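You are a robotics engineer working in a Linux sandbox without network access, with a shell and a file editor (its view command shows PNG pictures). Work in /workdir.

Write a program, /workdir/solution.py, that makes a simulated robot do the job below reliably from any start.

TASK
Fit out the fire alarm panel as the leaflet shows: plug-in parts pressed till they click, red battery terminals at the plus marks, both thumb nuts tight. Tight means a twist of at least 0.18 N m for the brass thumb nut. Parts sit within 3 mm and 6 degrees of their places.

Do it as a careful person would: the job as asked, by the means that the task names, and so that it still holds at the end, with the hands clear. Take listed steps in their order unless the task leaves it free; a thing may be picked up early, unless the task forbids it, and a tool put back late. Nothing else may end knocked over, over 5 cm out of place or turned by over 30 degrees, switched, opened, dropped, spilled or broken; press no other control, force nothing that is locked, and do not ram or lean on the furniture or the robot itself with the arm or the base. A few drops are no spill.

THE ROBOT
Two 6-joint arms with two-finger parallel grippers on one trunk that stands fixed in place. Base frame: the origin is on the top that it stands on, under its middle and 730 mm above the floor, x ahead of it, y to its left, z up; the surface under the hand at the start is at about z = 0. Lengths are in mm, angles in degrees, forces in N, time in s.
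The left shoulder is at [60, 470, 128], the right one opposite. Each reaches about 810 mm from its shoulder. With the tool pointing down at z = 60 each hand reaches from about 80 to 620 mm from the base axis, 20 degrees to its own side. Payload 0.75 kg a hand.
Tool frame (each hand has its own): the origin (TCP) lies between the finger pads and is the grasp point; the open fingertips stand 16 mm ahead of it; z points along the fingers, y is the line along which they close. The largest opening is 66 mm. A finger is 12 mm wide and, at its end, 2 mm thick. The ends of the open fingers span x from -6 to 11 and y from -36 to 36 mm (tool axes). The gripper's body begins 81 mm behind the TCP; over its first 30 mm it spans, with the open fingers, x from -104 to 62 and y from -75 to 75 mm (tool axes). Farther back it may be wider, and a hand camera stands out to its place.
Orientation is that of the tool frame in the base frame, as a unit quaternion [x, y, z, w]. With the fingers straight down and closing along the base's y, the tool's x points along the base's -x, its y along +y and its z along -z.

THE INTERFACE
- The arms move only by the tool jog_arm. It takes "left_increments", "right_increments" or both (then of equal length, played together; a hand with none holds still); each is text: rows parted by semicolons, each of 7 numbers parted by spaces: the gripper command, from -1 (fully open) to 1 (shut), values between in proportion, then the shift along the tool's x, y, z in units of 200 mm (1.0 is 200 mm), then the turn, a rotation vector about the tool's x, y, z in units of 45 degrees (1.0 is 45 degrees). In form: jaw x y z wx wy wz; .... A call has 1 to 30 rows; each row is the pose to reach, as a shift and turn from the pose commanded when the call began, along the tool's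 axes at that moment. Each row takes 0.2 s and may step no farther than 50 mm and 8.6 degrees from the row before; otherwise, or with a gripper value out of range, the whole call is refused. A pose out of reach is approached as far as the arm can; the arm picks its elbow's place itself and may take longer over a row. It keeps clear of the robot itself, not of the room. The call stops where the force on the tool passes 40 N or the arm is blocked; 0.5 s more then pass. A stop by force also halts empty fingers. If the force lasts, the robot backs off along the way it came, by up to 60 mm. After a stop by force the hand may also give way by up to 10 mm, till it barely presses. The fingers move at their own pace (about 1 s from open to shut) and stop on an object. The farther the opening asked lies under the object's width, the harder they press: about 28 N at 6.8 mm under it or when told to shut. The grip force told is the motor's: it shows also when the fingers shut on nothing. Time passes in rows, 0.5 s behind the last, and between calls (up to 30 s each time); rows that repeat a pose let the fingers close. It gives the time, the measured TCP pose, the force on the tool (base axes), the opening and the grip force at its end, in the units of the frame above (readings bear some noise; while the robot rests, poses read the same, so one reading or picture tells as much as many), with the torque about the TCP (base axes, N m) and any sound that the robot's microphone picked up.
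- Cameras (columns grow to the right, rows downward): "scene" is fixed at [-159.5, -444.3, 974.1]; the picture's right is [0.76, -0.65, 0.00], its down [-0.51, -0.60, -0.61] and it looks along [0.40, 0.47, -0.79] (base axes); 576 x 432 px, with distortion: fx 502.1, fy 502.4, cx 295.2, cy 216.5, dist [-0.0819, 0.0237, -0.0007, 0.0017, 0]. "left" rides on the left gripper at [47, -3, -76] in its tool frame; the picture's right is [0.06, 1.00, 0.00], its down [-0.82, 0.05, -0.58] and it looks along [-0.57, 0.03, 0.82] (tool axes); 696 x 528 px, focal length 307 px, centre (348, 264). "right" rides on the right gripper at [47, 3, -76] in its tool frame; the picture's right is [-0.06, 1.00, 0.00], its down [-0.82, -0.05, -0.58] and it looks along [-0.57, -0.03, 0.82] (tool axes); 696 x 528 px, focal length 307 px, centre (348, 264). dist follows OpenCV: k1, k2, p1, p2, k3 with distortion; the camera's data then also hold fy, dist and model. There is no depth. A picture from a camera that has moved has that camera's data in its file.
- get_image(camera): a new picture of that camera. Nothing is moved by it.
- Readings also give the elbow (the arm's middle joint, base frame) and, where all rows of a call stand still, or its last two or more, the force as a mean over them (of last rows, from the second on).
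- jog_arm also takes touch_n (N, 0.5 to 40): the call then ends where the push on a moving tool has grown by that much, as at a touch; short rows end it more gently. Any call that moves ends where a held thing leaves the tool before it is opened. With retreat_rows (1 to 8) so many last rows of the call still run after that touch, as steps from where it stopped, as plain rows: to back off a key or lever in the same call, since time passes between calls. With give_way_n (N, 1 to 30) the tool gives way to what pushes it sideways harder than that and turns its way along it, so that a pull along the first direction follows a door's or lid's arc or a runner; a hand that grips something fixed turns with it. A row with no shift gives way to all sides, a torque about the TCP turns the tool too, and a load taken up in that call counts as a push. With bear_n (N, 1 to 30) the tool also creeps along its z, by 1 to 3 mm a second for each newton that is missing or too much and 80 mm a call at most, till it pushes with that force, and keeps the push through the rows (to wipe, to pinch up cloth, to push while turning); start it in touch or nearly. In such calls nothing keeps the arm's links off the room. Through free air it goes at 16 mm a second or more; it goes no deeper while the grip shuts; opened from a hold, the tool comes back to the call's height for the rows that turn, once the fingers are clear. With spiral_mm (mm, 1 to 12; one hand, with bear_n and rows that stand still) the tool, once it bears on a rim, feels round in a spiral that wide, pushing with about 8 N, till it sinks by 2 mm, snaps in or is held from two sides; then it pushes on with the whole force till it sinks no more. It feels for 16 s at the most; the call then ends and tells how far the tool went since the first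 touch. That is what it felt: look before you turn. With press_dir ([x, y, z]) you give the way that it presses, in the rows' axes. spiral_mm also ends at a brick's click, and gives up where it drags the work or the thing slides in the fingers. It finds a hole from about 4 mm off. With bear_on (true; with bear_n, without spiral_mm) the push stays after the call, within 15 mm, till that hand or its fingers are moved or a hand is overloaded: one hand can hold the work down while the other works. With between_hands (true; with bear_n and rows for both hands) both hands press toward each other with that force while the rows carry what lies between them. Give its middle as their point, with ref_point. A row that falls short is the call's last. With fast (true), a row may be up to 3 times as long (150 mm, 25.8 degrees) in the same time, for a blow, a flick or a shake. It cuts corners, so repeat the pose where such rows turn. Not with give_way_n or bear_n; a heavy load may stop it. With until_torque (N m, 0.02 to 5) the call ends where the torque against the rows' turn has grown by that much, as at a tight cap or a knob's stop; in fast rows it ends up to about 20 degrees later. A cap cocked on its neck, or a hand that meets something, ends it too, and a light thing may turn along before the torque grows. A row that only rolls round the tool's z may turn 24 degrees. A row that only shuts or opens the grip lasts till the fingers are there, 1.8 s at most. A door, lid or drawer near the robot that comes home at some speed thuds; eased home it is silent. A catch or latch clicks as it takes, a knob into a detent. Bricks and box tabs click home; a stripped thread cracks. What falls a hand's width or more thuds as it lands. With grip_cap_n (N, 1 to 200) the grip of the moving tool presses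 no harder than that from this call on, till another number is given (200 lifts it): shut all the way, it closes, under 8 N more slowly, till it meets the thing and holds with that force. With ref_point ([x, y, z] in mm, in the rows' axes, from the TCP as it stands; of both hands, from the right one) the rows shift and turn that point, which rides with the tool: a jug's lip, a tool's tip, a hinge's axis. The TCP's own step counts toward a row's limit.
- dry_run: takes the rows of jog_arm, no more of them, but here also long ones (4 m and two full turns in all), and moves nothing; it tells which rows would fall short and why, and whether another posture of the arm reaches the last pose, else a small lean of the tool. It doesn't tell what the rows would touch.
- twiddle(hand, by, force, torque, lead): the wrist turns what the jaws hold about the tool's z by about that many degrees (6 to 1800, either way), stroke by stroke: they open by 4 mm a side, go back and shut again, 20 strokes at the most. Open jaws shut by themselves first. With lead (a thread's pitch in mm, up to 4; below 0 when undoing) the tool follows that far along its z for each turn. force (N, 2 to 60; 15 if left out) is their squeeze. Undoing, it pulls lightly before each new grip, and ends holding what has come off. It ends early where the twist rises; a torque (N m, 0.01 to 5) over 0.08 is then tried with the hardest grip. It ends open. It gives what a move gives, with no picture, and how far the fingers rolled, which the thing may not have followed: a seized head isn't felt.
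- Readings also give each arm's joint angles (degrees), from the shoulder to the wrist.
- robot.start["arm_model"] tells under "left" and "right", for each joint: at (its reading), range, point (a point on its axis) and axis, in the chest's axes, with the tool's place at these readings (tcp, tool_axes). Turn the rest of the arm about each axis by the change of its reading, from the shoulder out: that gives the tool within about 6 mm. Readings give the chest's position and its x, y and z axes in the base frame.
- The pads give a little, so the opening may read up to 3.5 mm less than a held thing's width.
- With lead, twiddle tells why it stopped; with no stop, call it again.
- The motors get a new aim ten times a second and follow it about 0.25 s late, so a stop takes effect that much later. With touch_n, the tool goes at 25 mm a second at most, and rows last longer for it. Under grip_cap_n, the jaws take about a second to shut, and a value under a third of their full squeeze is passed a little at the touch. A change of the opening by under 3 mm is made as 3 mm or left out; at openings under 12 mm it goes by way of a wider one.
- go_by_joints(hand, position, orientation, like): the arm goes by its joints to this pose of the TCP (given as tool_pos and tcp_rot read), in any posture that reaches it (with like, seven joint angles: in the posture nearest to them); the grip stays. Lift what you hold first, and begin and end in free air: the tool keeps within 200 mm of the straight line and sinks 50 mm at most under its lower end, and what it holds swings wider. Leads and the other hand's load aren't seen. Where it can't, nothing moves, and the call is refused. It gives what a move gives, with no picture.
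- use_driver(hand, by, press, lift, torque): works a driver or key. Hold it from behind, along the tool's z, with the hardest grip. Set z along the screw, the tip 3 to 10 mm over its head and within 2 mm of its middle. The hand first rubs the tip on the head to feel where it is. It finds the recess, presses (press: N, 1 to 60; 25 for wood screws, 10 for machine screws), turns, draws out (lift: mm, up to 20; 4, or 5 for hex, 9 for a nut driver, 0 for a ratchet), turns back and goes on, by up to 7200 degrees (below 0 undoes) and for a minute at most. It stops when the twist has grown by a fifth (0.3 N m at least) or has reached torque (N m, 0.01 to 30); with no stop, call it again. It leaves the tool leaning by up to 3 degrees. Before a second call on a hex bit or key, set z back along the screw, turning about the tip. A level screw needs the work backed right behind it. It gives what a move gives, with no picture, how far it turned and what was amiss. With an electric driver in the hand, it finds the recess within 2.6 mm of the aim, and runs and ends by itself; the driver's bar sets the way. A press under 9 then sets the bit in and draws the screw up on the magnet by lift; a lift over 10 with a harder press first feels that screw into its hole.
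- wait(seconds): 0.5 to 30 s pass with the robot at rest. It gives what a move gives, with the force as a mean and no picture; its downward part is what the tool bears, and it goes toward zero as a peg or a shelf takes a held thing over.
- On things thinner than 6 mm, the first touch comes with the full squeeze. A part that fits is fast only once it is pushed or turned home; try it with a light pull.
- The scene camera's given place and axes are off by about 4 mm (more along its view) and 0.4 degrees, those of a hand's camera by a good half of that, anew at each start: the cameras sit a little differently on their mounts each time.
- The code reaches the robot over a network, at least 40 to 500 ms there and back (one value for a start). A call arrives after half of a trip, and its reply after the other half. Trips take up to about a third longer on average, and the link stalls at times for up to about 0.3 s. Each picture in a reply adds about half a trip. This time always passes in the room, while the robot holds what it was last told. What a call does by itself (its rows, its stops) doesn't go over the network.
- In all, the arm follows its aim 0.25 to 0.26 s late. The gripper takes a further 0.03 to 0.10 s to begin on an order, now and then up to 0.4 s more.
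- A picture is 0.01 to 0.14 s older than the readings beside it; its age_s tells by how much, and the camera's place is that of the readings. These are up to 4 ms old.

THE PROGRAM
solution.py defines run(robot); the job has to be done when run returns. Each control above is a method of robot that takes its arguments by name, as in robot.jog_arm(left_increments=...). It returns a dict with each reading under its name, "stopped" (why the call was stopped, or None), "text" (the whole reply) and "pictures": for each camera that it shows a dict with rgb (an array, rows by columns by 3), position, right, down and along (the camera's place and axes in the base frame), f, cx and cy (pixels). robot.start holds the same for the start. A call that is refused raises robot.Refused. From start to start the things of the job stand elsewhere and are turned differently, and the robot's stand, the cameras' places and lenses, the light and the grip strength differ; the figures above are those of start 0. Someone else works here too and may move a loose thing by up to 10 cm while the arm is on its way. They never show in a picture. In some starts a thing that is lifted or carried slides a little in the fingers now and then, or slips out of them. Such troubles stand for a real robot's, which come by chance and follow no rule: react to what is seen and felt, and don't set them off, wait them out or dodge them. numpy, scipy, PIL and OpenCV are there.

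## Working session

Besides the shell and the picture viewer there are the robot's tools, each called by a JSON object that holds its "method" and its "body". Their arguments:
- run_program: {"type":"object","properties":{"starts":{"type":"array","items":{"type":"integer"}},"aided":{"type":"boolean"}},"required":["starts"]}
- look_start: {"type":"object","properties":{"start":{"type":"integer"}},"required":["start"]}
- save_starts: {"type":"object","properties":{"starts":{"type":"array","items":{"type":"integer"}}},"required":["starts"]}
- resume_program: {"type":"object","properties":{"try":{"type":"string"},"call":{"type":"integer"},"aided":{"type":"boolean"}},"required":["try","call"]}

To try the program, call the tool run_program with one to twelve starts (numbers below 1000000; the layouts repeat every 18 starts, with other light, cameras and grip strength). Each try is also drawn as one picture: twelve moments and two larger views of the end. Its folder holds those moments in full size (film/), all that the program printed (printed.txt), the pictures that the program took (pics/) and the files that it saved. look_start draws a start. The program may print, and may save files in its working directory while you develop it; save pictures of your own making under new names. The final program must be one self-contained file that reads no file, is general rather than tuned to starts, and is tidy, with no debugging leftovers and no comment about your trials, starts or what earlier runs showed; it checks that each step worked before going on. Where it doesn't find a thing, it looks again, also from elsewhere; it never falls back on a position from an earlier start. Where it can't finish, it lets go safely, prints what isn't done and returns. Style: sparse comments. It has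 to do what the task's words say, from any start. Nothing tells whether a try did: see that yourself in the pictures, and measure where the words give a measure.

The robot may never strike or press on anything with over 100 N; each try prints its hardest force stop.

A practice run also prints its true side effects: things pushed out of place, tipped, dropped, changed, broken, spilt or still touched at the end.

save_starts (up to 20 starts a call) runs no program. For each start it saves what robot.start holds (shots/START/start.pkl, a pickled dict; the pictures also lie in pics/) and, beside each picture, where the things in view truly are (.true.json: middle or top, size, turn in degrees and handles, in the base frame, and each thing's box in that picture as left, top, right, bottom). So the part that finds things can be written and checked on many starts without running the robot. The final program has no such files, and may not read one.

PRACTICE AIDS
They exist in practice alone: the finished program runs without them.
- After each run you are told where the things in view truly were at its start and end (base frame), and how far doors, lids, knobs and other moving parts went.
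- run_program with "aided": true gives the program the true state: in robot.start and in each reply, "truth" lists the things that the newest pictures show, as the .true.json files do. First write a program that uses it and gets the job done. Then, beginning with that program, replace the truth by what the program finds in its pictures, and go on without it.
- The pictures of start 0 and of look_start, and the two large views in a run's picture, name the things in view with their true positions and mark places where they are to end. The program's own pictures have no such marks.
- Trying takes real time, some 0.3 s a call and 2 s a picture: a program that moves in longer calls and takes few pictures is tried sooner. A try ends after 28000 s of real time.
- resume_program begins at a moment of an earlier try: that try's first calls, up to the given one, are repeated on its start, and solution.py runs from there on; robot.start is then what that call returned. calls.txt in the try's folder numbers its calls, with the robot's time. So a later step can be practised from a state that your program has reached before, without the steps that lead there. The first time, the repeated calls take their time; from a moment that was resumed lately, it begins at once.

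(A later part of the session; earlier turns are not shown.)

```bash
cd /workdir; ls -la . src dev runs | head -100; wc -l src/*
```

```text
.:
total 88
drwxr-xr-x  9 agent agent  4096 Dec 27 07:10 .
drwxr-xr-x 22 root  root   4096 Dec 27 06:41 ..
drwxr-xr-x  2 agent agent  4096 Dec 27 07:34 __pycache__
drwxr-xr-x  2 agent agent  4096 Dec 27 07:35 dev
drwxr-xr-x  2 agent agent  4096 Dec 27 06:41 pics
drwxr-xr-x 27 agent agent  4096 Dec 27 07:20 runs
drwxr-xr-x 20 agent agent  4096 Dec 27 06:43 shots
-rw-r--r--  1 agent agent 47847 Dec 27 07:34 solution.py
drwxr-xr-x  2 agent agent  4096 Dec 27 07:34 src
drwxr-xr-x  3 agent agent  4096 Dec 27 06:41 start0

dev:
total 84
drwxr-xr-x 2 agent agent 4096 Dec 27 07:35 .
drwxr-xr-x 9 agent agent 4096 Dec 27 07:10 ..
-rw-r--r-- 1 agent agent 3408 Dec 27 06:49 base.py
-rwxr-xr-x 1 agent agent  156 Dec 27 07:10 build.sh
-rw-r--r-- 1 agent agent 3841 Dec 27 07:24 bundle.py
-rw-r--r-- 1 agent agent 1476 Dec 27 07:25 data.py
-rw-r--r-- 1 agent agent 6170 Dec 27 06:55 edge0.py
-rw-r--r-- 1 agent agent 2215 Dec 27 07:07 fitfinger.py
-rw-r--r-- 1 agent agent 3392 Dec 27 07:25 fitmisc.py
-rw-r--r-- 1 agent agent 3088 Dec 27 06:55 fitpanel.py
-rw-r--r-- 1 agent agent 2193 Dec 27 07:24 fitparts.py
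-rw-r--r-- 1 agent agent  785 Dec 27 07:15 main_survey.py
-rw-r--r-- 1 agent agent  839 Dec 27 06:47 mont.py
-rw-r--r-- 1 agent agent  761 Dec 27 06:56 t1.py
-rw-r--r-- 1 agent agent 1335 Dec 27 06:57 t2.py
-rw-r--r-- 1 agent agent  954 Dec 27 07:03 t3.py
-rw-r--r-- 1 agent agent 2301 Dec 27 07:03 t4.py
-rw-r--r-- 1 agent agent 1557 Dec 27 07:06 t5.py
-rw-r--r-- 1 agent agent 1845 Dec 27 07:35 t_det.py
-rw-r--r-- 1 agent agent  760 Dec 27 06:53 util.py

runs:
total 108
drwxr-xr-x 27 agent agent 4096 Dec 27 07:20 .
drwxr-xr-x  9 agent agent 4096 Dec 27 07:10 ..
drwxr-xr-x  3 agent agent 4096 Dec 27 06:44 002_start1
drwxr-xr-x  4 agent agent 4096 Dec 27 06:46 003_start0
drwxr-xr-x  5 agent agent 4096 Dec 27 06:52 004_start0
drwxr-xr-x  5 agent agent 4096 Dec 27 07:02 005_start0
drwxr-xr-x  4 agent agent 4096 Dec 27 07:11 006_start0
drwxr-xr-x  4 agent agent 4096 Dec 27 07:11 006_start1
drwxr-xr-x  4 agent agent 4096 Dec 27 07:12 006_start2
drwxr-xr-x  4 agent agent 4096 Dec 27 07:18 007_start0
drwxr-xr-x  4 agent agent 4096 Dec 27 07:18 007_start1
drwxr-xr-x  4 agent agent 4096 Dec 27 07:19 007_start2
drwxr-xr-x  4 agent agent 4096 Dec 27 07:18 007_start3
drwxr-xr-x  4 agent agent 4096 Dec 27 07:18 007_start4
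drwxr-xr-x  4 agent agent 4096 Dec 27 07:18 007_start5
drwxr-xr-x  4 agent agent 4096 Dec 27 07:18 007_start6
drwxr-xr-x  4 agent agent 4096 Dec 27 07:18 007_start7
drwxr-xr-x  4 agent agent 4096 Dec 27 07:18 007_start8
drwxr-xr-x  4 agent agent 4096 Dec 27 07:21 008_start10
drwxr-xr-x  4 agent agent 4096 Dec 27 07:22 008_start11
drwxr-xr-x  4 agent agent 4096 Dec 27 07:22 008_start12
drwxr-xr-x  4 agent agent 4096 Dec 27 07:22 008_start13
drwxr-xr-x  4 agent agent 4096 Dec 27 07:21 008_start14
drwxr-xr-x  4 agent agent 4096 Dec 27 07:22 008_start15
drwxr-xr-x  4 agent agent 4096 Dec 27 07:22 008_start16
drwxr-xr-x  4 agent agent 4096 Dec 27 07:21 008_start17
drwxr-xr-x  4 agent agent 4096 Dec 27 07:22 008_start9

src:
total 64
drwxr-xr-x 2 agent agent  4096 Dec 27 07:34 .
drwxr-xr-x 9 agent agent  4096 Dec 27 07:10 ..
-rw-r--r-- 1 agent agent  3966 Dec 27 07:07 00_geometry.py
-rw-r--r-- 1 agent agent  5558 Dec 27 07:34 10_things.py
-rw-r--r-- 1 agent agent 12468 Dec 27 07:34 20_edges.py
-rw-r--r-- 1 agent agent  8105 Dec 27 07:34 25_detect.py
-rw-r--r-- 1 agent agent 11227 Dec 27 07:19 30_arm.py
-rw-r--r-- 1 agent agent  5738 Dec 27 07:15 60_setup.py
  127 src/00_geometry.py
  109 src/10_things.py
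  213 src/20_edges.py
  146 src/25_detect.py
  242 src/30_arm.py
  107 src/60_setup.py
  944 total
```

```bash
cd /workdir; cat src/00_geometry.py src/10_things.py
```

```text
"""Fits out the fire alarm panel. Lengths in mm, angles in degrees, poses as 4x4 matrices."""
import itertools
import os, pickle  # DBG

import cv2
import numpy as np
from scipy.spatial.transform import Rotation

np.set_printoptions(suppress=True, linewidth=200, precision=2)  # DBG
DBG = dict(file=None, pics=[], time=0.0, calls=0)  # DBG
def log(*a):  # DBG
    if DBG['file']: print('%.0f/%d' % (DBG['time'], DBG['calls']), *a, file=DBG['file'], flush=True)  # DBG


class Trouble(Exception):
    """A step went wrong and has to be tried again."""


# ---------------------------------------------------------------- geometry

def pose(axes=np.eye(3), place=(0, 0, 0)):
    T = np.eye(4)
    T[:3, :3], T[:3, 3] = axes, place
    return T


def shift(x=0.0, y=0.0, z=0.0):
    return pose(place=(x, y, z))


def turn(axis, angle):
    i, j = {'x': (1, 2), 'y': (2, 0), 'z': (0, 1)}[axis]
    T = np.eye(4)
    T[i, i] = T[j, j] = np.cos(np.radians(angle))
    T[j, i] = np.sin(np.radians(angle))
    T[i, j] = -T[j, i]
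    return T


def inv(T):
    return pose(T[:3, :3].T, -T[:3, :3].T @ T[:3, 3])


def carry(T, points):
    return np.asarray(points, float) @ T[:3, :3].T + T[:3, 3]


def nudge(T, twist):
    """Shifts a pose and turns it about its own origin, both in the outer axes."""
    return pose(Rotation.from_rotvec(twist[3:], degrees=True).as_matrix() @ T[:3, :3], T[:3, 3] + twist[:3])


def offset(A, B):
    """The twist that nudges B into A."""
    return np.r_[A[:3, 3] - B[:3, 3], Rotation.from_matrix(A[:3, :3] @ B[:3, :3].T).as_rotvec(degrees=True)]


def size(v):
    return float(np.linalg.norm(v))


def unit(v):
    return v / (np.linalg.norm(v, axis=-1, keepdims=True) + 1e-12)


def heading(v):
    return float(np.degrees(np.arctan2(v[1], v[0])))


def wrap(angle, period=360):
    return (angle + period / 2) % period - period / 2


DOWN = turn('y', 180)


def pointing(place, yaw=0.0, lean=0.0):
    """A tool pose, fingers down; the camera faces along yaw, and lean swings the fingers that way."""
    return shift(*place) @ turn('z', yaw) @ turn('y', -lean) @ DOWN


def rectangle(x, y, a, b):
    return np.array([x, y]) + np.array([[-a, -b], [a, -b], [a, b], [-a, b]]) / 2


def circle(x, y, diameter, sides=16):
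    a = np.arange(sides) * 2 * np.pi / sides
    return np.array([x, y]) + np.c_[np.cos(a), np.sin(a)] * diameter / 2


class Solid:
    """A convex body between two rings of corners."""

    def __init__(self, low, high, colour):
        self.low, self.high, self.colour = low, high, colour
        self.corners = np.r_[low, high]
        cap = np.cross(high[1] - high[0], high[2] - high[1])
        normals = unit(np.r_[np.cross(np.roll(low, -1, 0) - low, high - low), [cap, cap]])
        anchors = np.r_[low, high[:1], low[:1]]
        self.normals = normals * np.sign(((anchors - self.corners.mean(0)) * normals).sum(1))[:, None]
        self.levels = (self.normals * anchors).sum(1)
        self.edges = np.stack([np.r_[high, low, low], np.r_[np.roll(high, -1, 0), np.roll(low, -1, 0), high]], 1)

    def moved(self, T):
        return Solid(carry(T, self.low), carry(T, self.high), self.colour)

    def depth(self, points):
        """How far points lie inside (negative outside)."""
        return (self.levels - points @ self.normals.T).min(-1)


def prism(outline, z0, z1, colour=(0, 0, 0)):
    ones = np.ones(len(outline))
    return Solid(np.c_[outline, z0 * ones], np.c_[outline, z1 * ones], colour)


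def frame(x, y, a, b, wall, z0, z1, colour):
    sides = [rectangle(x + s * (a + wall) / 2, y, wall, b + 2 * wall) for s in (-1, 1)]
    sides += [rectangle(x, y + s * (b + wall) / 2, a, wall) for s in (-1, 1)]
    return [prism(side, z0, z1, colour) for side in sides]


def ring(x, y, inner, outer, z0, z1, colour, sides=12):
    a, b = circle(x, y, inner, sides), circle(x, y, outer, sides)
    return [prism(np.array([a[i - 1], b[i - 1], b[i], a[i]]), z0, z1, colour) for i in range(sides)]


# ---------------------------------------------------------------- the panel and the hand
# The work frame is the panel's: origin on the table under its middle, x toward the plus marks, z up.

TABLE = np.array([130.0, 130.0, 130.0])
BLACK = (30, 30, 30)
FLOOR_TOP, BOARD_TOP, BLOCK_TOP, RIM_TOP, STUD_TOP = 4.1, 9.8, 15.3, 21.8, 74.0
SOCKET_DEPTH, FOOT, BATTERY_TOP, BAR_THICKNESS = 5.5, 6.25, 52.0, 9.7
ZONES = {'blue': (12, (35, 80, 175)), 'green': (52, (45, 140, 65)),
         'yellow': (92, (205, 160, 30)), 'red': (132, (185, 45, 40))}
FUSES = {'brown': (74, (120, 68, 45)), 'orange': (102, (210, 95, 30)), 'purple': (130, (105, 55, 165))}
RELAYS, BAYS, STUDS = (28, -13), (-80, -125), (-50, -155)


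def panel_solids():
    solids = [prism(rectangle(0, 0, 194, 324), 0, FLOOR_TOP, (150, 145, 130)),
              prism(rectangle(0, 60, 179.6, 187.8), FLOOR_TOP, BOARD_TOP, (45, 90, 55)),
              prism(rectangle(-58, 102, 32.8, 78.6), BOARD_TOP, BLOCK_TOP, (52, 48, 50))]
    solids += frame(0, 0, 193.8, 323.8, 3.1, 0, RIM_TOP, (175, 170, 155))
    solids += ring(12, -20, 14.5, 21.7, BOARD_TOP, BLOCK_TOP, (180, 180, 175))
    for y, colour in ZONES.values():
        solids += frame(55, y, 43.7, 15.7, 2.4, BOARD_TOP, BLOCK_TOP, colour)
        solids += frame(-2, y, 12.7, 18.7, 2.3, BOARD_TOP, BLOCK_TOP, BLACK)
    for y, colour in FUSES.values():
        solids += frame(-58, y, 20.6, 10.6, 2.4, BLOCK_TOP, BLOCK_TOP + SOCKET_DEPTH, colour)
    for y in RELAYS:
        solids += frame(-58, y, 25.7, 18.7, 2.3, BOARD_TOP, BLOCK_TOP, BLACK)
    for y in BAYS:
        solids += frame(0, y, 98.6, 25.7, 2.8, FLOOR_TOP, BLOCK_TOP, BLACK)
        solids += [prism(rectangle(x, y, 17.7, 17.7), FLOOR_TOP, FLOOR_TOP + 0.1, colour)
                   for x, colour in ((68, (150, 40, 35)), (-68, (40, 40, 40)))]
    return solids


class Kind:
    """A sort of loose part. Its own frame: origin in the middle of its underside, x along it, z up."""

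    def __init__(self, name, extent, solids, count=1, light=(0.72, 1.3), sheen=0.4):
        self.name, self.extent, self.count, self.light, self.sheen = name, np.array(extent, float), count, light, sheen
        self.solids, self.round = solids, extent[0] == extent[1]
        self.centre = np.array([0, 0, extent[2] / 2])

    def resting(self, up):
        """Its pose on the table at the origin when its own direction `up` points upward."""
        R = {(0, 0, 1): np.eye(4), (0, 0, -1): turn('x', 180), (0, 1, 0): turn('x', 90), (0, -1, 0): turn('x', -90),
             (1, 0, 0): turn('y', -90), (-1, 0, 0): turn('y', 90)}[up]
        return shift(z=abs(self.extent @ up) / 2) @ R @ shift(*-self.centre)


def plug_in(name, a, b, h, colour, count=1, **look):
    """Edges are rounded off, so a part looks a little smaller than it is."""
    if a == b:
        body, foot = circle(0, 0, a - 0.4, 20), circle(0, 0, 13.8, 20)
    else:
        body, foot = rectangle(0, 0, a - 0.3, b - 0.5), rectangle(0, 0, a - 3.4, b - 3.1)
    return Kind(name, (a, b, h), [prism(body, FOOT, h - 0.3, colour), prism(foot, 0.1, FOOT, (40, 40, 40))], count, **look)


PLUG = plug_in('terminal plug', 21, 15, 21, (70, 160, 90), 4)
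FUSE = {name: plug_in(name + ' fuse', 23, 12, 21, colour) for name, (_, colour) in FUSES.items()}
BUZZER = plug_in('buzzer', 22, 22, 26, (38, 38, 38), light=(0.4, 1.6), sheen=0.05)
RELAY = plug_in('relay', 28, 21, 36, (190, 188, 182), 2, light=(0.82, 1.4), sheen=0.05)
MODULE = {name: plug_in(name + ' zone module', 46, 18, 40, colour) for name, (_, colour) in ZONES.items()}
COVER = Kind('fuse cover', (84, 38, 31), [prism(rectangle(0, 0, 83.5, 37.5), 0, 30.5, (112, 119, 127))])
BATTERY = Kind('battery', (97, 24, BATTERY_TOP),
               [prism(rectangle(0, 0, 96.4, 23.6), 0, BATTERY_TOP, (70, 70, 76))]
               + [prism(rectangle(x, 0, 16.3, 18), BATTERY_TOP, BATTERY_TOP + 0.2, colour)
                  for x, colour in ((37, (180, 50, 45)), (-37, (38, 38, 38)))], 2, (0.6, 1.45), 0.05)
BAR = Kind('clamp bar', (123, 18, BAR_THICKNESS),
           [prism(rectangle(0, 0, 122.4, 17.8), 0, 9.5, (185, 48, 42))]
           + [prism(circle(x, 0, 7.2, 12), -0.05, 9.55, (75, 30, 28)) for x in (-52.5, 52.5)])
NUT = Kind('thumb nut', (26, 26, 18),
           [prism(circle(0, 0, 25.9, 20), 5, 17.7, (180, 132, 28)), prism(circle(0, 0, 6.3, 12), 0, 17.75, (40, 30, 15))],
           2, (0.4, 1.6))
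KINDS = [PLUG, *FUSE.values(), *MODULE.values(), NUT, BAR, RELAY, BATTERY, BUZZER, COVER]

UPRIGHT = (0, 0, 1)


class Thing:
    def __init__(self, kind, T):
        self.kind, self.pose, self.fitted, self.seen_from = kind, T, False, 1e3

    @property
    def centre(self):
        return carry(self.pose, self.kind.centre)

    @property
    def up(self):
        axis = np.abs(self.pose[2, :3]).argmax()
        return tuple(int(np.sign(self.pose[2, axis])) * (i == axis) for i in range(3))

    def solids(self):
        return [solid.moved(self.pose) for solid in self.kind.solids]


# A finger's cross-sections along the tool's z: z, x from, x to, inner face, outer face.
FINGER = [(16, -2.8, 7.4, 0.2, 1.9), (-14, -13.7, 12.6, 3.3, 16.9), (-33, -27, 24, 5, 24), (-52, -26, 24, 7, 25)]
TIP = np.array([2.3, 0.0, 16.0])


def finger_solids(gap, pieces=3):
    solids = []
    for side in (-1, 1):
        rings = [np.array([[x, side * (gap / 2 + y), z] for x, y in ((x0, y0), (x1, y0), (x1, y1), (x0, y1))], float)
                 for z, x0, x1, y0, y1 in FINGER]
        solids += [Solid(rings[i], rings[i + 1], BLACK) for i in range(pieces)]
    return solids
```

```bash
cd /workdir; cat src/20_edges.py src/25_detect.py
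```

```text
# ---------------------------------------------------------------- fitting models to pictures

class View:
    """A hand camera's picture, with the pose that it is believed to have."""

    def __init__(self, picture, camera, mount, gap):
        self.camera, self.mount, self.gap = camera, mount, gap
        self.f, self.centre = picture['f'], np.array([picture['cx'], picture['cy']], float)
        self.image = picture['rgb'].astype(np.float32)
        self.height, self.width = self.image.shape[:2]
        self.free = ~self.covered([solid.moved(camera @ inv(mount)) for solid in finger_solids(gap)], 4, True)

    def table_tint(self):
        """The camera's colour cast, from the grey table to the sides of the robot."""
        uv = np.stack(np.meshgrid(np.arange(2, self.width, 5), np.arange(2, self.height, 5)), -1).reshape(-1, 2)
        x, y, _ = self.at_height(uv, 0).T
        uv = uv[self.free[uv[:, 1], uv[:, 0]] & (x > 120) & (x < 560) & (np.abs(y) < 540) & (np.abs(y) > 240)]
        colours = self.image[uv[:, 1], uv[:, 0]]
        return np.median(colours / (colours.mean(1, keepdims=True) + 1), 0) if len(uv) > 300 else np.ones(3)

    def balance(self, tint):
        """Scales the picture so that the table has its usual grey."""
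        small = cv2.resize(self.image, None, fx=0.125, fy=0.125, interpolation=cv2.INTER_AREA) / tint
        level = small.mean(2)
        greys = level[(np.ptp(small, axis=2) < 0.04 * level) & (level > 75)]
        gain = TABLE[0] / np.percentile(greys, 60) if len(greys) > 250 else 0.95
        self.image *= (np.clip(gain, 0.55, 1.6) / tint).astype(np.float32)
        self.soft = cv2.GaussianBlur(self.image, (0, 0), 0.9)
        small, level = small * np.clip(gain, 0.55, 1.6), level * np.clip(gain, 0.55, 1.6)
        weight = ((np.ptp(small, axis=2) < 0.06 * level) & (level > 75) & (level < 155)).astype(float)[..., None]
        local = (cv2.GaussianBlur(small * weight, (0, 0), 6) + 0.01 * TABLE) \
            / (cv2.GaussianBlur(weight, (0, 0), 6)[..., None] + 0.01)
        self.even = self.soft * cv2.resize(TABLE / local, (self.width, self.height)).astype(np.float32)

    def project(self, points):
        seen = carry(inv(self.camera), points)
        return seen[..., :2] / np.maximum(seen[..., 2:], 1.0) * self.f + self.centre

    def rays(self, pixels):
        flat = (np.asarray(pixels, float) - self.centre) / self.f
        return np.concatenate([flat, np.ones_like(flat[..., :1])], -1) @ self.camera[:3, :3].T

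    def at_height(self, pixels, z):
        rays = self.rays(pixels)
        return self.camera[:3, 3] + rays * (z - self.camera[2, 3]) / np.minimum(rays[..., 2:], -1e-3)

    def shows(self, points, margin=5):
        uv = self.project(points)
        inside = ((uv >= margin) & (uv < np.array([self.width, self.height]) - margin)).all(-1)
        inside &= carry(inv(self.camera), points)[..., 2] > 15
        cell = np.where(inside[..., None], uv, 0).astype(int)
        return inside & self.free[cell[..., 1], cell[..., 0]]

    def covered(self, solids, grow=0, to_bottom=False):
        mask = np.zeros((self.height, self.width), np.uint8)
        for solid in solids:
            if carry(inv(self.camera), solid.corners)[:, 2].max() < 15:
                continue
            uv = np.clip(self.project(solid.corners), -4000, 4000)
            if to_bottom:
                uv = np.r_[uv, np.c_[uv[len(uv) // 2:, 0], np.full(len(uv) // 2, self.height)]]
            cv2.fillConvexPoly(mask, cv2.convexHull(np.round(uv).astype(np.int32)), 1)
        return cv2.dilate(mask, np.ones((2 * grow + 1,) * 2, np.uint8)) > 0

    def box(self, points, grow=0):
        uv = self.project(points)
        return uv.min(0) - grow, uv.max(0) + grow

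    def scenery(self, solids, low=(0, 0), high=(696, 528)):
        """A model of those solids that reach into this part of the picture."""
        boxes = [self.box(solid.corners) for solid in solids]
        solids = [solid for solid, (a, b) in zip(solids, boxes) if (a < high).all() and (b > low).all()]
        return Model(solids) if solids else None

    def sample(self, pixels, image=None):
        grid = np.asarray(pixels, np.float32).reshape(len(pixels), -1, 2)
        values = cv2.remap(self.image if image is None else image, grid, None, cv2.INTER_LINEAR,
                           borderMode=cv2.BORDER_REPLICATE)
        return values.reshape(*np.shape(pixels)[:-1], -1)


class Model:
    """Solids whose edges can be looked for in a picture."""

    def __init__(self, solids):
        self.solids = solids
        counts = [len(s.levels) for s in solids]
        self.first = np.cumsum([0] + counts[:-1])
        self.owner = np.repeat(np.arange(len(solids)), counts)
        self.normals = np.vstack([s.normals for s in solids]).astype(np.float32)
        self.levels = np.concatenate([s.levels for s in solids]).astype(np.float32)
        self.colours = np.array([s.colour for s in solids], float)[self.owner]
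        self.edges = np.vstack([s.edges for s in solids])
        self.edge_owner = np.repeat(np.arange(len(solids)), [len(s.edges) for s in solids])
        self.corners = np.vstack([s.corners for s in solids])

    def cast(self, view, T, pixels):
        """The solid (or -1), the face and the depth seen at these pixels."""
        slope = (view.rays(pixels) @ T[:3, :3]).astype(np.float32) @ self.normals.T
        slope[np.abs(slope) < 1e-9] = 1e-9
        reach = (self.levels - self.normals @ carry(inv(T), view.camera[:3, 3]).astype(np.float32)) / slope
        entries = np.where(slope < 0, reach, -1e9)
        enter = np.maximum.reduceat(entries, self.first, 1)
        leave = np.minimum.reduceat(np.where(slope > 0, reach, 1e9), self.first, 1)
        enter = np.where((enter < leave) & (enter > 0), enter, 1e9)
        solid, depth = enter.argmin(1), enter.min(1)
        face = np.where(self.owner == solid[:, None], entries, -2e9).argmax(1)
        return np.where(depth < 1e8, solid, -1), face, depth

    def shades(self, T):
        return self.colours * (0.58 + 0.42 * np.clip(self.normals @ T[2, :3], 0, 1))[:, None]

    def marks(self, view, T, spacing, scenery=None):
        """Visible points on the edges: place, normal in the picture, colour step, solids on both sides."""
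        start, along = self.edges[:, 0], self.edges[:, 1] - self.edges[:, 0]
        ends = np.clip(view.project(carry(T, self.edges)), -700, 1400)
        length = np.linalg.norm(ends[:, 1] - ends[:, 0], axis=1)
        count = np.maximum(np.round(length / spacing), length > spacing / 2).astype(int)
        edge = np.repeat(np.arange(len(count)), count)
        part = (np.arange(len(edge)) - np.repeat(np.cumsum(count) - count, count) + 0.5) / count[edge]
        points = start[edge] + along[edge] * part[:, None]
        keep = view.shows(carry(T, points))
        points, edge = points[keep], edge[keep]
        uv = view.project(carry(T, points))
        normal = unit(view.project(carry(T, points + 0.01 * along[edge])) - uv)[:, ::-1] * [-1, 1]
        depth = carry(inv(view.camera) @ T, points)[:, 2]
        own, clear, step, sides = False, True, 0, []
        for side in (-1, 1):
            solid, face, seen = self.cast(view, T, uv + 0.6 * side * normal)
            colour = np.where(solid[:, None] < 0, TABLE, self.shades(T)[face])
            own = own | (solid == self.edge_owner[edge]) & (np.abs(seen - depth) < 3)
            if scenery:
                _, face, other = scenery.cast(view, np.eye(4), uv + 1.5 * side * normal)
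                colour = np.where((other < seen - 3)[:, None], scenery.shades(np.eye(4))[face], colour)
                seen = np.minimum(seen, other + 1)
            clear, step = clear & (seen > depth - 3), step + side * colour
            sides.append(solid)
        keep = own & clear & (np.linalg.norm(step, axis=1) > 12)
        return points[keep], normal[keep], step[keep], np.stack(sides, 1)[keep]


def find_edges(view, pixels, normals, steps, reach, signed):
    """The shift along each normal to the edge that fits the colour step best, and its weight."""
    run = np.arange(-reach - 1, reach + 1.01, 0.5)
    line = pixels[:, None] + normals[:, None] * run[:, None]
    tangent = (normals[:, ::-1] * [1, -1])[:, None]
    profile = sum(view.sample(line + tangent * k) for k in (-1.5, 0, 1.5)) / 3
    change, run = profile[:, 3:] - profile[:, :-3], (run[3:] + run[:-3]) / 2
    gain = np.where(signed[:, None], (change * unit(steps)[:, None]).sum(2), np.linalg.norm(change, axis=2))
    peak = (gain[:, 1:-1] >= gain[:, 2:]) & (gain[:, 1:-1] > gain[:, :-2])
    score = np.where(peak, gain[:, 1:-1] * (1 - 0.5 * (run[1:-1] / reach) ** 2), -1)
    best, row = score.argmax(1) + 1, np.arange(len(pixels))
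    a, b, c = gain[row, best - 1], gain[row, best], gain[row, best + 1]
    found = (score.max(1) > 3.5) & (b > 0.1 * np.linalg.norm(steps, axis=1))
    moves = run[best] + 0.5 * np.clip((a - c) / (2 * (a - 2 * b + c) - 1e-9), -0.5, 0.5)
    return moves, np.where(found, np.minimum(b / 25, 1), 0)


class Fit:
    """A model's pose refined on a picture's edges, under a Gaussian prior on its twist from the guess."""

    def __init__(self, model, view, guess, spread, reaches=(6, 4, 2.5, 2), spacing=5, scenery=None, choose=None):
        spread = np.asarray(spread, float)
        prior = np.linalg.inv(spread) if spread.ndim == 2 else np.diag(spread ** -2)
        self.pose, self.share, self.count, self.information, marked = guess, 0.0, 0, np.zeros((6, 6)), None
        for reach in reaches:
            if marked is None or np.abs(offset(self.pose, marked) / [4, 4, 4, 2, 2, 2]).max() > 1:
                marked = self.pose
                points, normals, steps, sides = model.marks(view, marked, spacing, scenery)
                use, signed = choose(points, steps, sides) if choose else (np.ones(len(points), bool),) * 2
                points, normals, steps, sides, signed = (a[use] for a in (points, normals, steps, sides, signed))
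            if len(points) < 8:
                self.share, self.count = 0.0, 0
                return
            pixels = view.project(carry(self.pose, points))
            moves, strength = find_edges(view, pixels, normals, steps, reach, signed)
            goal = (pixels * normals).sum(1) + moves
            for softness in (1.0, 0.5, 0.33, 0.33):
                world = carry(self.pose, points)
                seen = carry(inv(view.camera), world)
                miss = goal - (view.project(world) * normals).sum(1)
                pull = np.c_[normals, -(normals * seen[:, :2]).sum(1) / seen[:, 2]] * view.f / seen[:, 2:]
                pull = pull @ view.camera[:3, :3].T
                J = np.c_[pull, np.radians(np.cross(world - self.pose[:3, 3], pull))]
                weight = 2.5 * strength / (1 + (miss / (softness * reach)) ** 2) ** 2
                self.information = J.T @ (J * weight[:, None])
                wish = J.T @ (weight * miss) + prior @ offset(guess, self.pose)
                self.pose = nudge(self.pose, np.linalg.solve(self.information + prior, wish))
            self.points, self.sides, self.count = points, sides, len(points)
            self.matched = (strength > 0) & (np.abs(miss) < 1)
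            self.share = float(self.matched.mean())


def best_of(model, view, guesses, reach, spacing=14):
    """Among poses, each slid over the picture by up to reach pixels, the one that lies best on edges."""
    soft = cv2.GaussianBlur(view.image, (0, 0), 1.5)
    slopes = np.concatenate([cv2.Sobel(soft, -1, 1, 0), cv2.Sobel(soft, -1, 0, 1)], 2) * view.free[..., None] / 8
    points, normals, steps, _ = model.marks(view, guesses[0], spacing)
    if len(points) < 20:
        return guesses[0]
    wanted = np.c_[unit(steps) * normals[:, :1], unit(steps) * normals[:, 1:]].astype(np.float32)
    slides = np.array(list(itertools.product(np.arange(-reach, reach + 1, 2), repeat=2)))
    found = []
    for guess in guesses:
        pixels = np.round(view.project(carry(guess, points))).astype(int)
        cell = np.clip(pixels + slides[:, None], 0, [view.width - 1, view.height - 1])
        score = np.clip((slopes[cell[..., 1], cell[..., 0]] * wanted).sum(2), -6, 6).mean(1)
        found.append((score.max(), guess, slides[score.argmax()]))
    _, guess, slide = max(found, key=lambda item: item[0])
    middle = carry(guess, points).mean(0)
    return shift(*(view.at_height(view.project(middle) + slide, middle[2]) - middle)) @ guess


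# ---------------------------------------------------------------- recognising loose parts

def likeness(rgb, colour, light, sheen=0.0, tolerance=4.0):
    """How well pixels fit a surface of this colour under some light in that range, from 0 to 1."""
    colour = np.array(colour, np.float32)
    level, hue = rgb.mean(-1), colour - colour.mean()
    tinge = rgb - level[..., None]
    lit = np.clip(tinge @ hue / (hue @ hue) if size(hue) > 20 else level / colour.mean(), *light)
    rest = level - lit * colour.mean()
    rest -= np.clip(rest, -5, 130 * sheen)
    off = ((tinge - lit[..., None] * hue) ** 2).sum(-1) / (tolerance + 0.13 * lit * size(hue)) ** 2
    return np.exp(-0.5 * (off + (rest / 6) ** 2))


def surface(rgb, kind, solid, facing_up):
    if kind is COVER:
        blue = (rgb[..., 2] - rgb[..., 0]) / (rgb.mean(-1) + 1)
        return np.clip((blue - 0.015) / 0.04, 0, 1) * likeness(rgb, solid.colour, (0.55, 1.3), 0, 12)
    if max(solid.colour) < 80 and solid is not kind.solids[0]:
        return likeness(rgb, solid.colour, (0.25, 1.6), 0.05, 6)
    light = kind.light if facing_up else (0.35 * kind.light[0], 0.9 * kind.light[1] - 0.35 * (kind is RELAY))
    return likeness(rgb, solid.colour, light, kind.sheen if facing_up else min(kind.sheen, 0.15), 5)


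def bare(rgb, kind):
    return 1 - surface(rgb, kind, kind.solids[0], True) if kind is COVER else likeness(rgb, TABLE, (0.6, 1.1), 0, 5)


class Patch:
    """A piece of a picture round a place, with the evidence for each of a kind's surfaces."""

    def __init__(self, view, kind, place, slack, solids):
        self.view, self.kind, self.model = view, kind, Model(kind.solids)
        radius = size(kind.extent) / 2
        cube = np.array(list(itertools.product((-1, 1), repeat=3))) * 0.8
        inner, outer = view.box(place + cube * (radius + 2)), view.box(place + cube * (radius + 2 + slack))
        self.step = max(np.sqrt(np.prod(inner[1] - inner[0])) / (46 if radius < 40 else 80), 1)
        self.rim = int(np.clip((inner[0] - outer[0]).max() / self.step, 1, 40))
        count = np.minimum(((inner[1] - inner[0]) / self.step).astype(int), 160) + 2 * self.rim
        self.pixels = inner[0] + (np.stack(np.meshgrid(*map(np.arange, count)), -1) - self.rim) * self.step
        self.scenery = view.scenery(solids, *outer)
        self.shown = view.sample(self.pixels, np.pad(view.free[1:-1, 1:-1], 1).astype(np.float32))[..., 0] > 0.5
        ground = self.shown.copy()
        if self.scenery:
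            depth = self.scenery.cast(view, np.eye(4), self.pixels.reshape(-1, 2))[2].reshape(ground.shape)
            ground &= depth > 1e8
            self.shown &= depth > carry(inv(view.camera), place)[2] - 3
        rgb = view.sample(self.pixels, view.soft)
        greys = rgb[ground & (np.ptp(rgb, axis=2) < 0.09 * rgb.mean(2)) & (rgb.mean(2) > 68)]
        self.rgb = rgb = rgb * (TABLE / np.median(greys, 0) if len(greys) > 0.15 * ground.size else np.ones(3))
        self.likes = np.array([surface(rgb, kind, solid, up) for solid in kind.solids for up in (False, True)])
        other = np.maximum(bare(rgb, kind), 0.35)
        gains = self.likes - other
        self.gains = (np.concatenate([gains, -np.maximum(gains[:2].max(0), 0)[None] * ground]) * self.shown)

    def window(self, maps):
        return maps[..., self.rim:-self.rim, self.rim:-self.rim]

    def labels(self, T):
        """Which surface each pixel of the window would show; the last label is a band round the part."""
        pixels = self.pixels[self.rim:-self.rim, self.rim:-self.rim]
        solid, face, _ = self.model.cast(self.view, T, pixels.reshape(-1, 2))
        labels = np.where(solid < 0, -1, 2 * solid + (self.model.normals @ T[2, :3] > 0.7)[face])
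        labels = labels.reshape(pixels.shape[:2])
        band = cv2.dilate((labels >= 0).astype(np.uint8), np.ones((7, 7), np.uint8)) > 0
        return np.where(band & (labels < 0), len(self.gains) - 1, labels)

    def slide(self, T):
        """The best score within the slack, and the pose that has it."""
        labels = self.labels(T)
        scores = sum(cv2.matchTemplate(gain.astype(np.float32), (labels == i).astype(np.float32), cv2.TM_CCORR)
                     for i, gain in enumerate(self.gains))
        row, column = np.unravel_index(scores.argmax(), scores.shape)
        centre = carry(T, self.kind.centre)
        pixel = self.view.project(centre) + (np.array([column, row]) - self.rim) * self.step
        return scores.max(), shift(*(self.view.at_height(pixel, centre[2]) - centre)) @ T

    def judge(self, T):
        """The score, the share of the part that looks right, the share of it in view, and the spill round it."""
        labels, shown = self.labels(T), self.window(self.shown)
        body, band = (labels >= 0) & (labels < len(self.likes)), labels == len(self.likes)
        gains = np.take_along_axis(self.window(self.gains), np.maximum(labels, 0)[None], 0)[0] * (labels >= 0)
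        likes = np.take_along_axis(self.window(self.likes), np.clip(labels, 0, len(self.likes) - 1)[None], 0)[0]
        core = (cv2.erode(body.astype(np.uint8), np.ones((3, 3), np.uint8)) > 0) & shown
        if core.sum() < 12:
            return 0, 0, 0, 1
        return gains.sum(), likes[core].mean(), shown[body].mean(), -gains[band].mean()


def rests_of(kind):
    if kind is BAR:
        return [(UPRIGHT, 180), ((0, 1, 0), 180)]
    if kind is BATTERY:
        return [(up, 360) for up in (UPRIGHT, (0, 1, 0), (1, 0, 0), (-1, 0, 0))]
    if kind is COVER:
        return [(UPRIGHT, 180)]
    if kind.round:
        return [(UPRIGHT, 1), ((0, 1, 0), 360), ((0, 0, -1), 1)]
    return [(UPRIGHT, 180), ((0, 1, 0), 360), ((1, 0, 0), 360), ((0, 0, -1), 180)]


def locate(view, kind, guesses, slack, solids, spread=(4, 4, 0.7, 0.3, 0.3, 6)):
    """The part's pose near one of the guesses, with a measure of how well it fits; or None."""
    place = np.mean([carry(T, kind.centre) for T in guesses], 0)
    patch = Patch(view, kind, place, slack, solids)
    centred, found = Model([solid.moved(shift(*-kind.centre)) for solid in kind.solids]), []
    ranked = sorted(map(patch.slide, guesses), key=lambda item: -item[0])
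    for score, T in ranked[:4]:
        if score <= 0 or score < 0.8 * ranked[0][0]:
            break
        reaches = np.maximum(np.array([3, 2, 1.2, 1, 1]) * patch.step, 2).round()
        fit = Fit(centred, view, T @ shift(*kind.centre), spread, reaches, max(patch.step * 1.5, 2.5), patch.scenery)
        T = fit.pose @ shift(*-kind.centre)
        score, right, shown, spill = patch.judge(T)
        found.append((score * (0.5 + fit.share), T, fit.share, right, shown, spill))
    if not found:
        return None
    _, T, share, right, shown, spill = max(found, key=lambda item: item[0])
    DBG['last'] = (share, right, shown, spill, patch, T, [f[0] for f in found])  # DBG
    if share < 0.5 or right < 0.6 or shown < 0.5 or spill > 0.2:
        return None
    return T, share * right * shown


def blobs(view, kind, ground):
    """Places where the kind's colour shows in about the right amount."""
    rgb = view.even[::2, ::2]
    evidence = np.maximum(*(surface(rgb, kind, kind.solids[0], up) for up in (False, True))) - bare(rgb, kind)
    mask = cv2.morphologyEx(((evidence > 0.4) & ground[::2, ::2]).astype(np.uint8), cv2.MORPH_OPEN, np.ones((2, 2), np.uint8))
    _, _, stats, middles = cv2.connectedComponentsWithStats(mask)
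    a, b, c = sorted(kind.extent)
    for area, middle in zip(stats[1:, 4], middles[1:] * 2):
        place = view.at_height(middle, a * 0.7)
        ray = carry(inv(view.camera), place)
        area *= (2 * ray[2] / view.f) ** 2 * ray[2] / size(ray)
        if 0.25 * a * c < area < 1.3 * (a * b + b * c + a * c) and size(ray) < 480:
            yield place


def search(view, kind, place, solids):
    step = 7.5 if kind.extent[0] > 60 else 15
    guesses = [shift(*place[:2]) @ turn('z', yaw) @ kind.resting(up)
               for up, span in rests_of(kind) for yaw in np.arange(0, span, step)]
    return locate(view, kind, guesses, 8 + 0.2 * kind.extent[0], solids)
```

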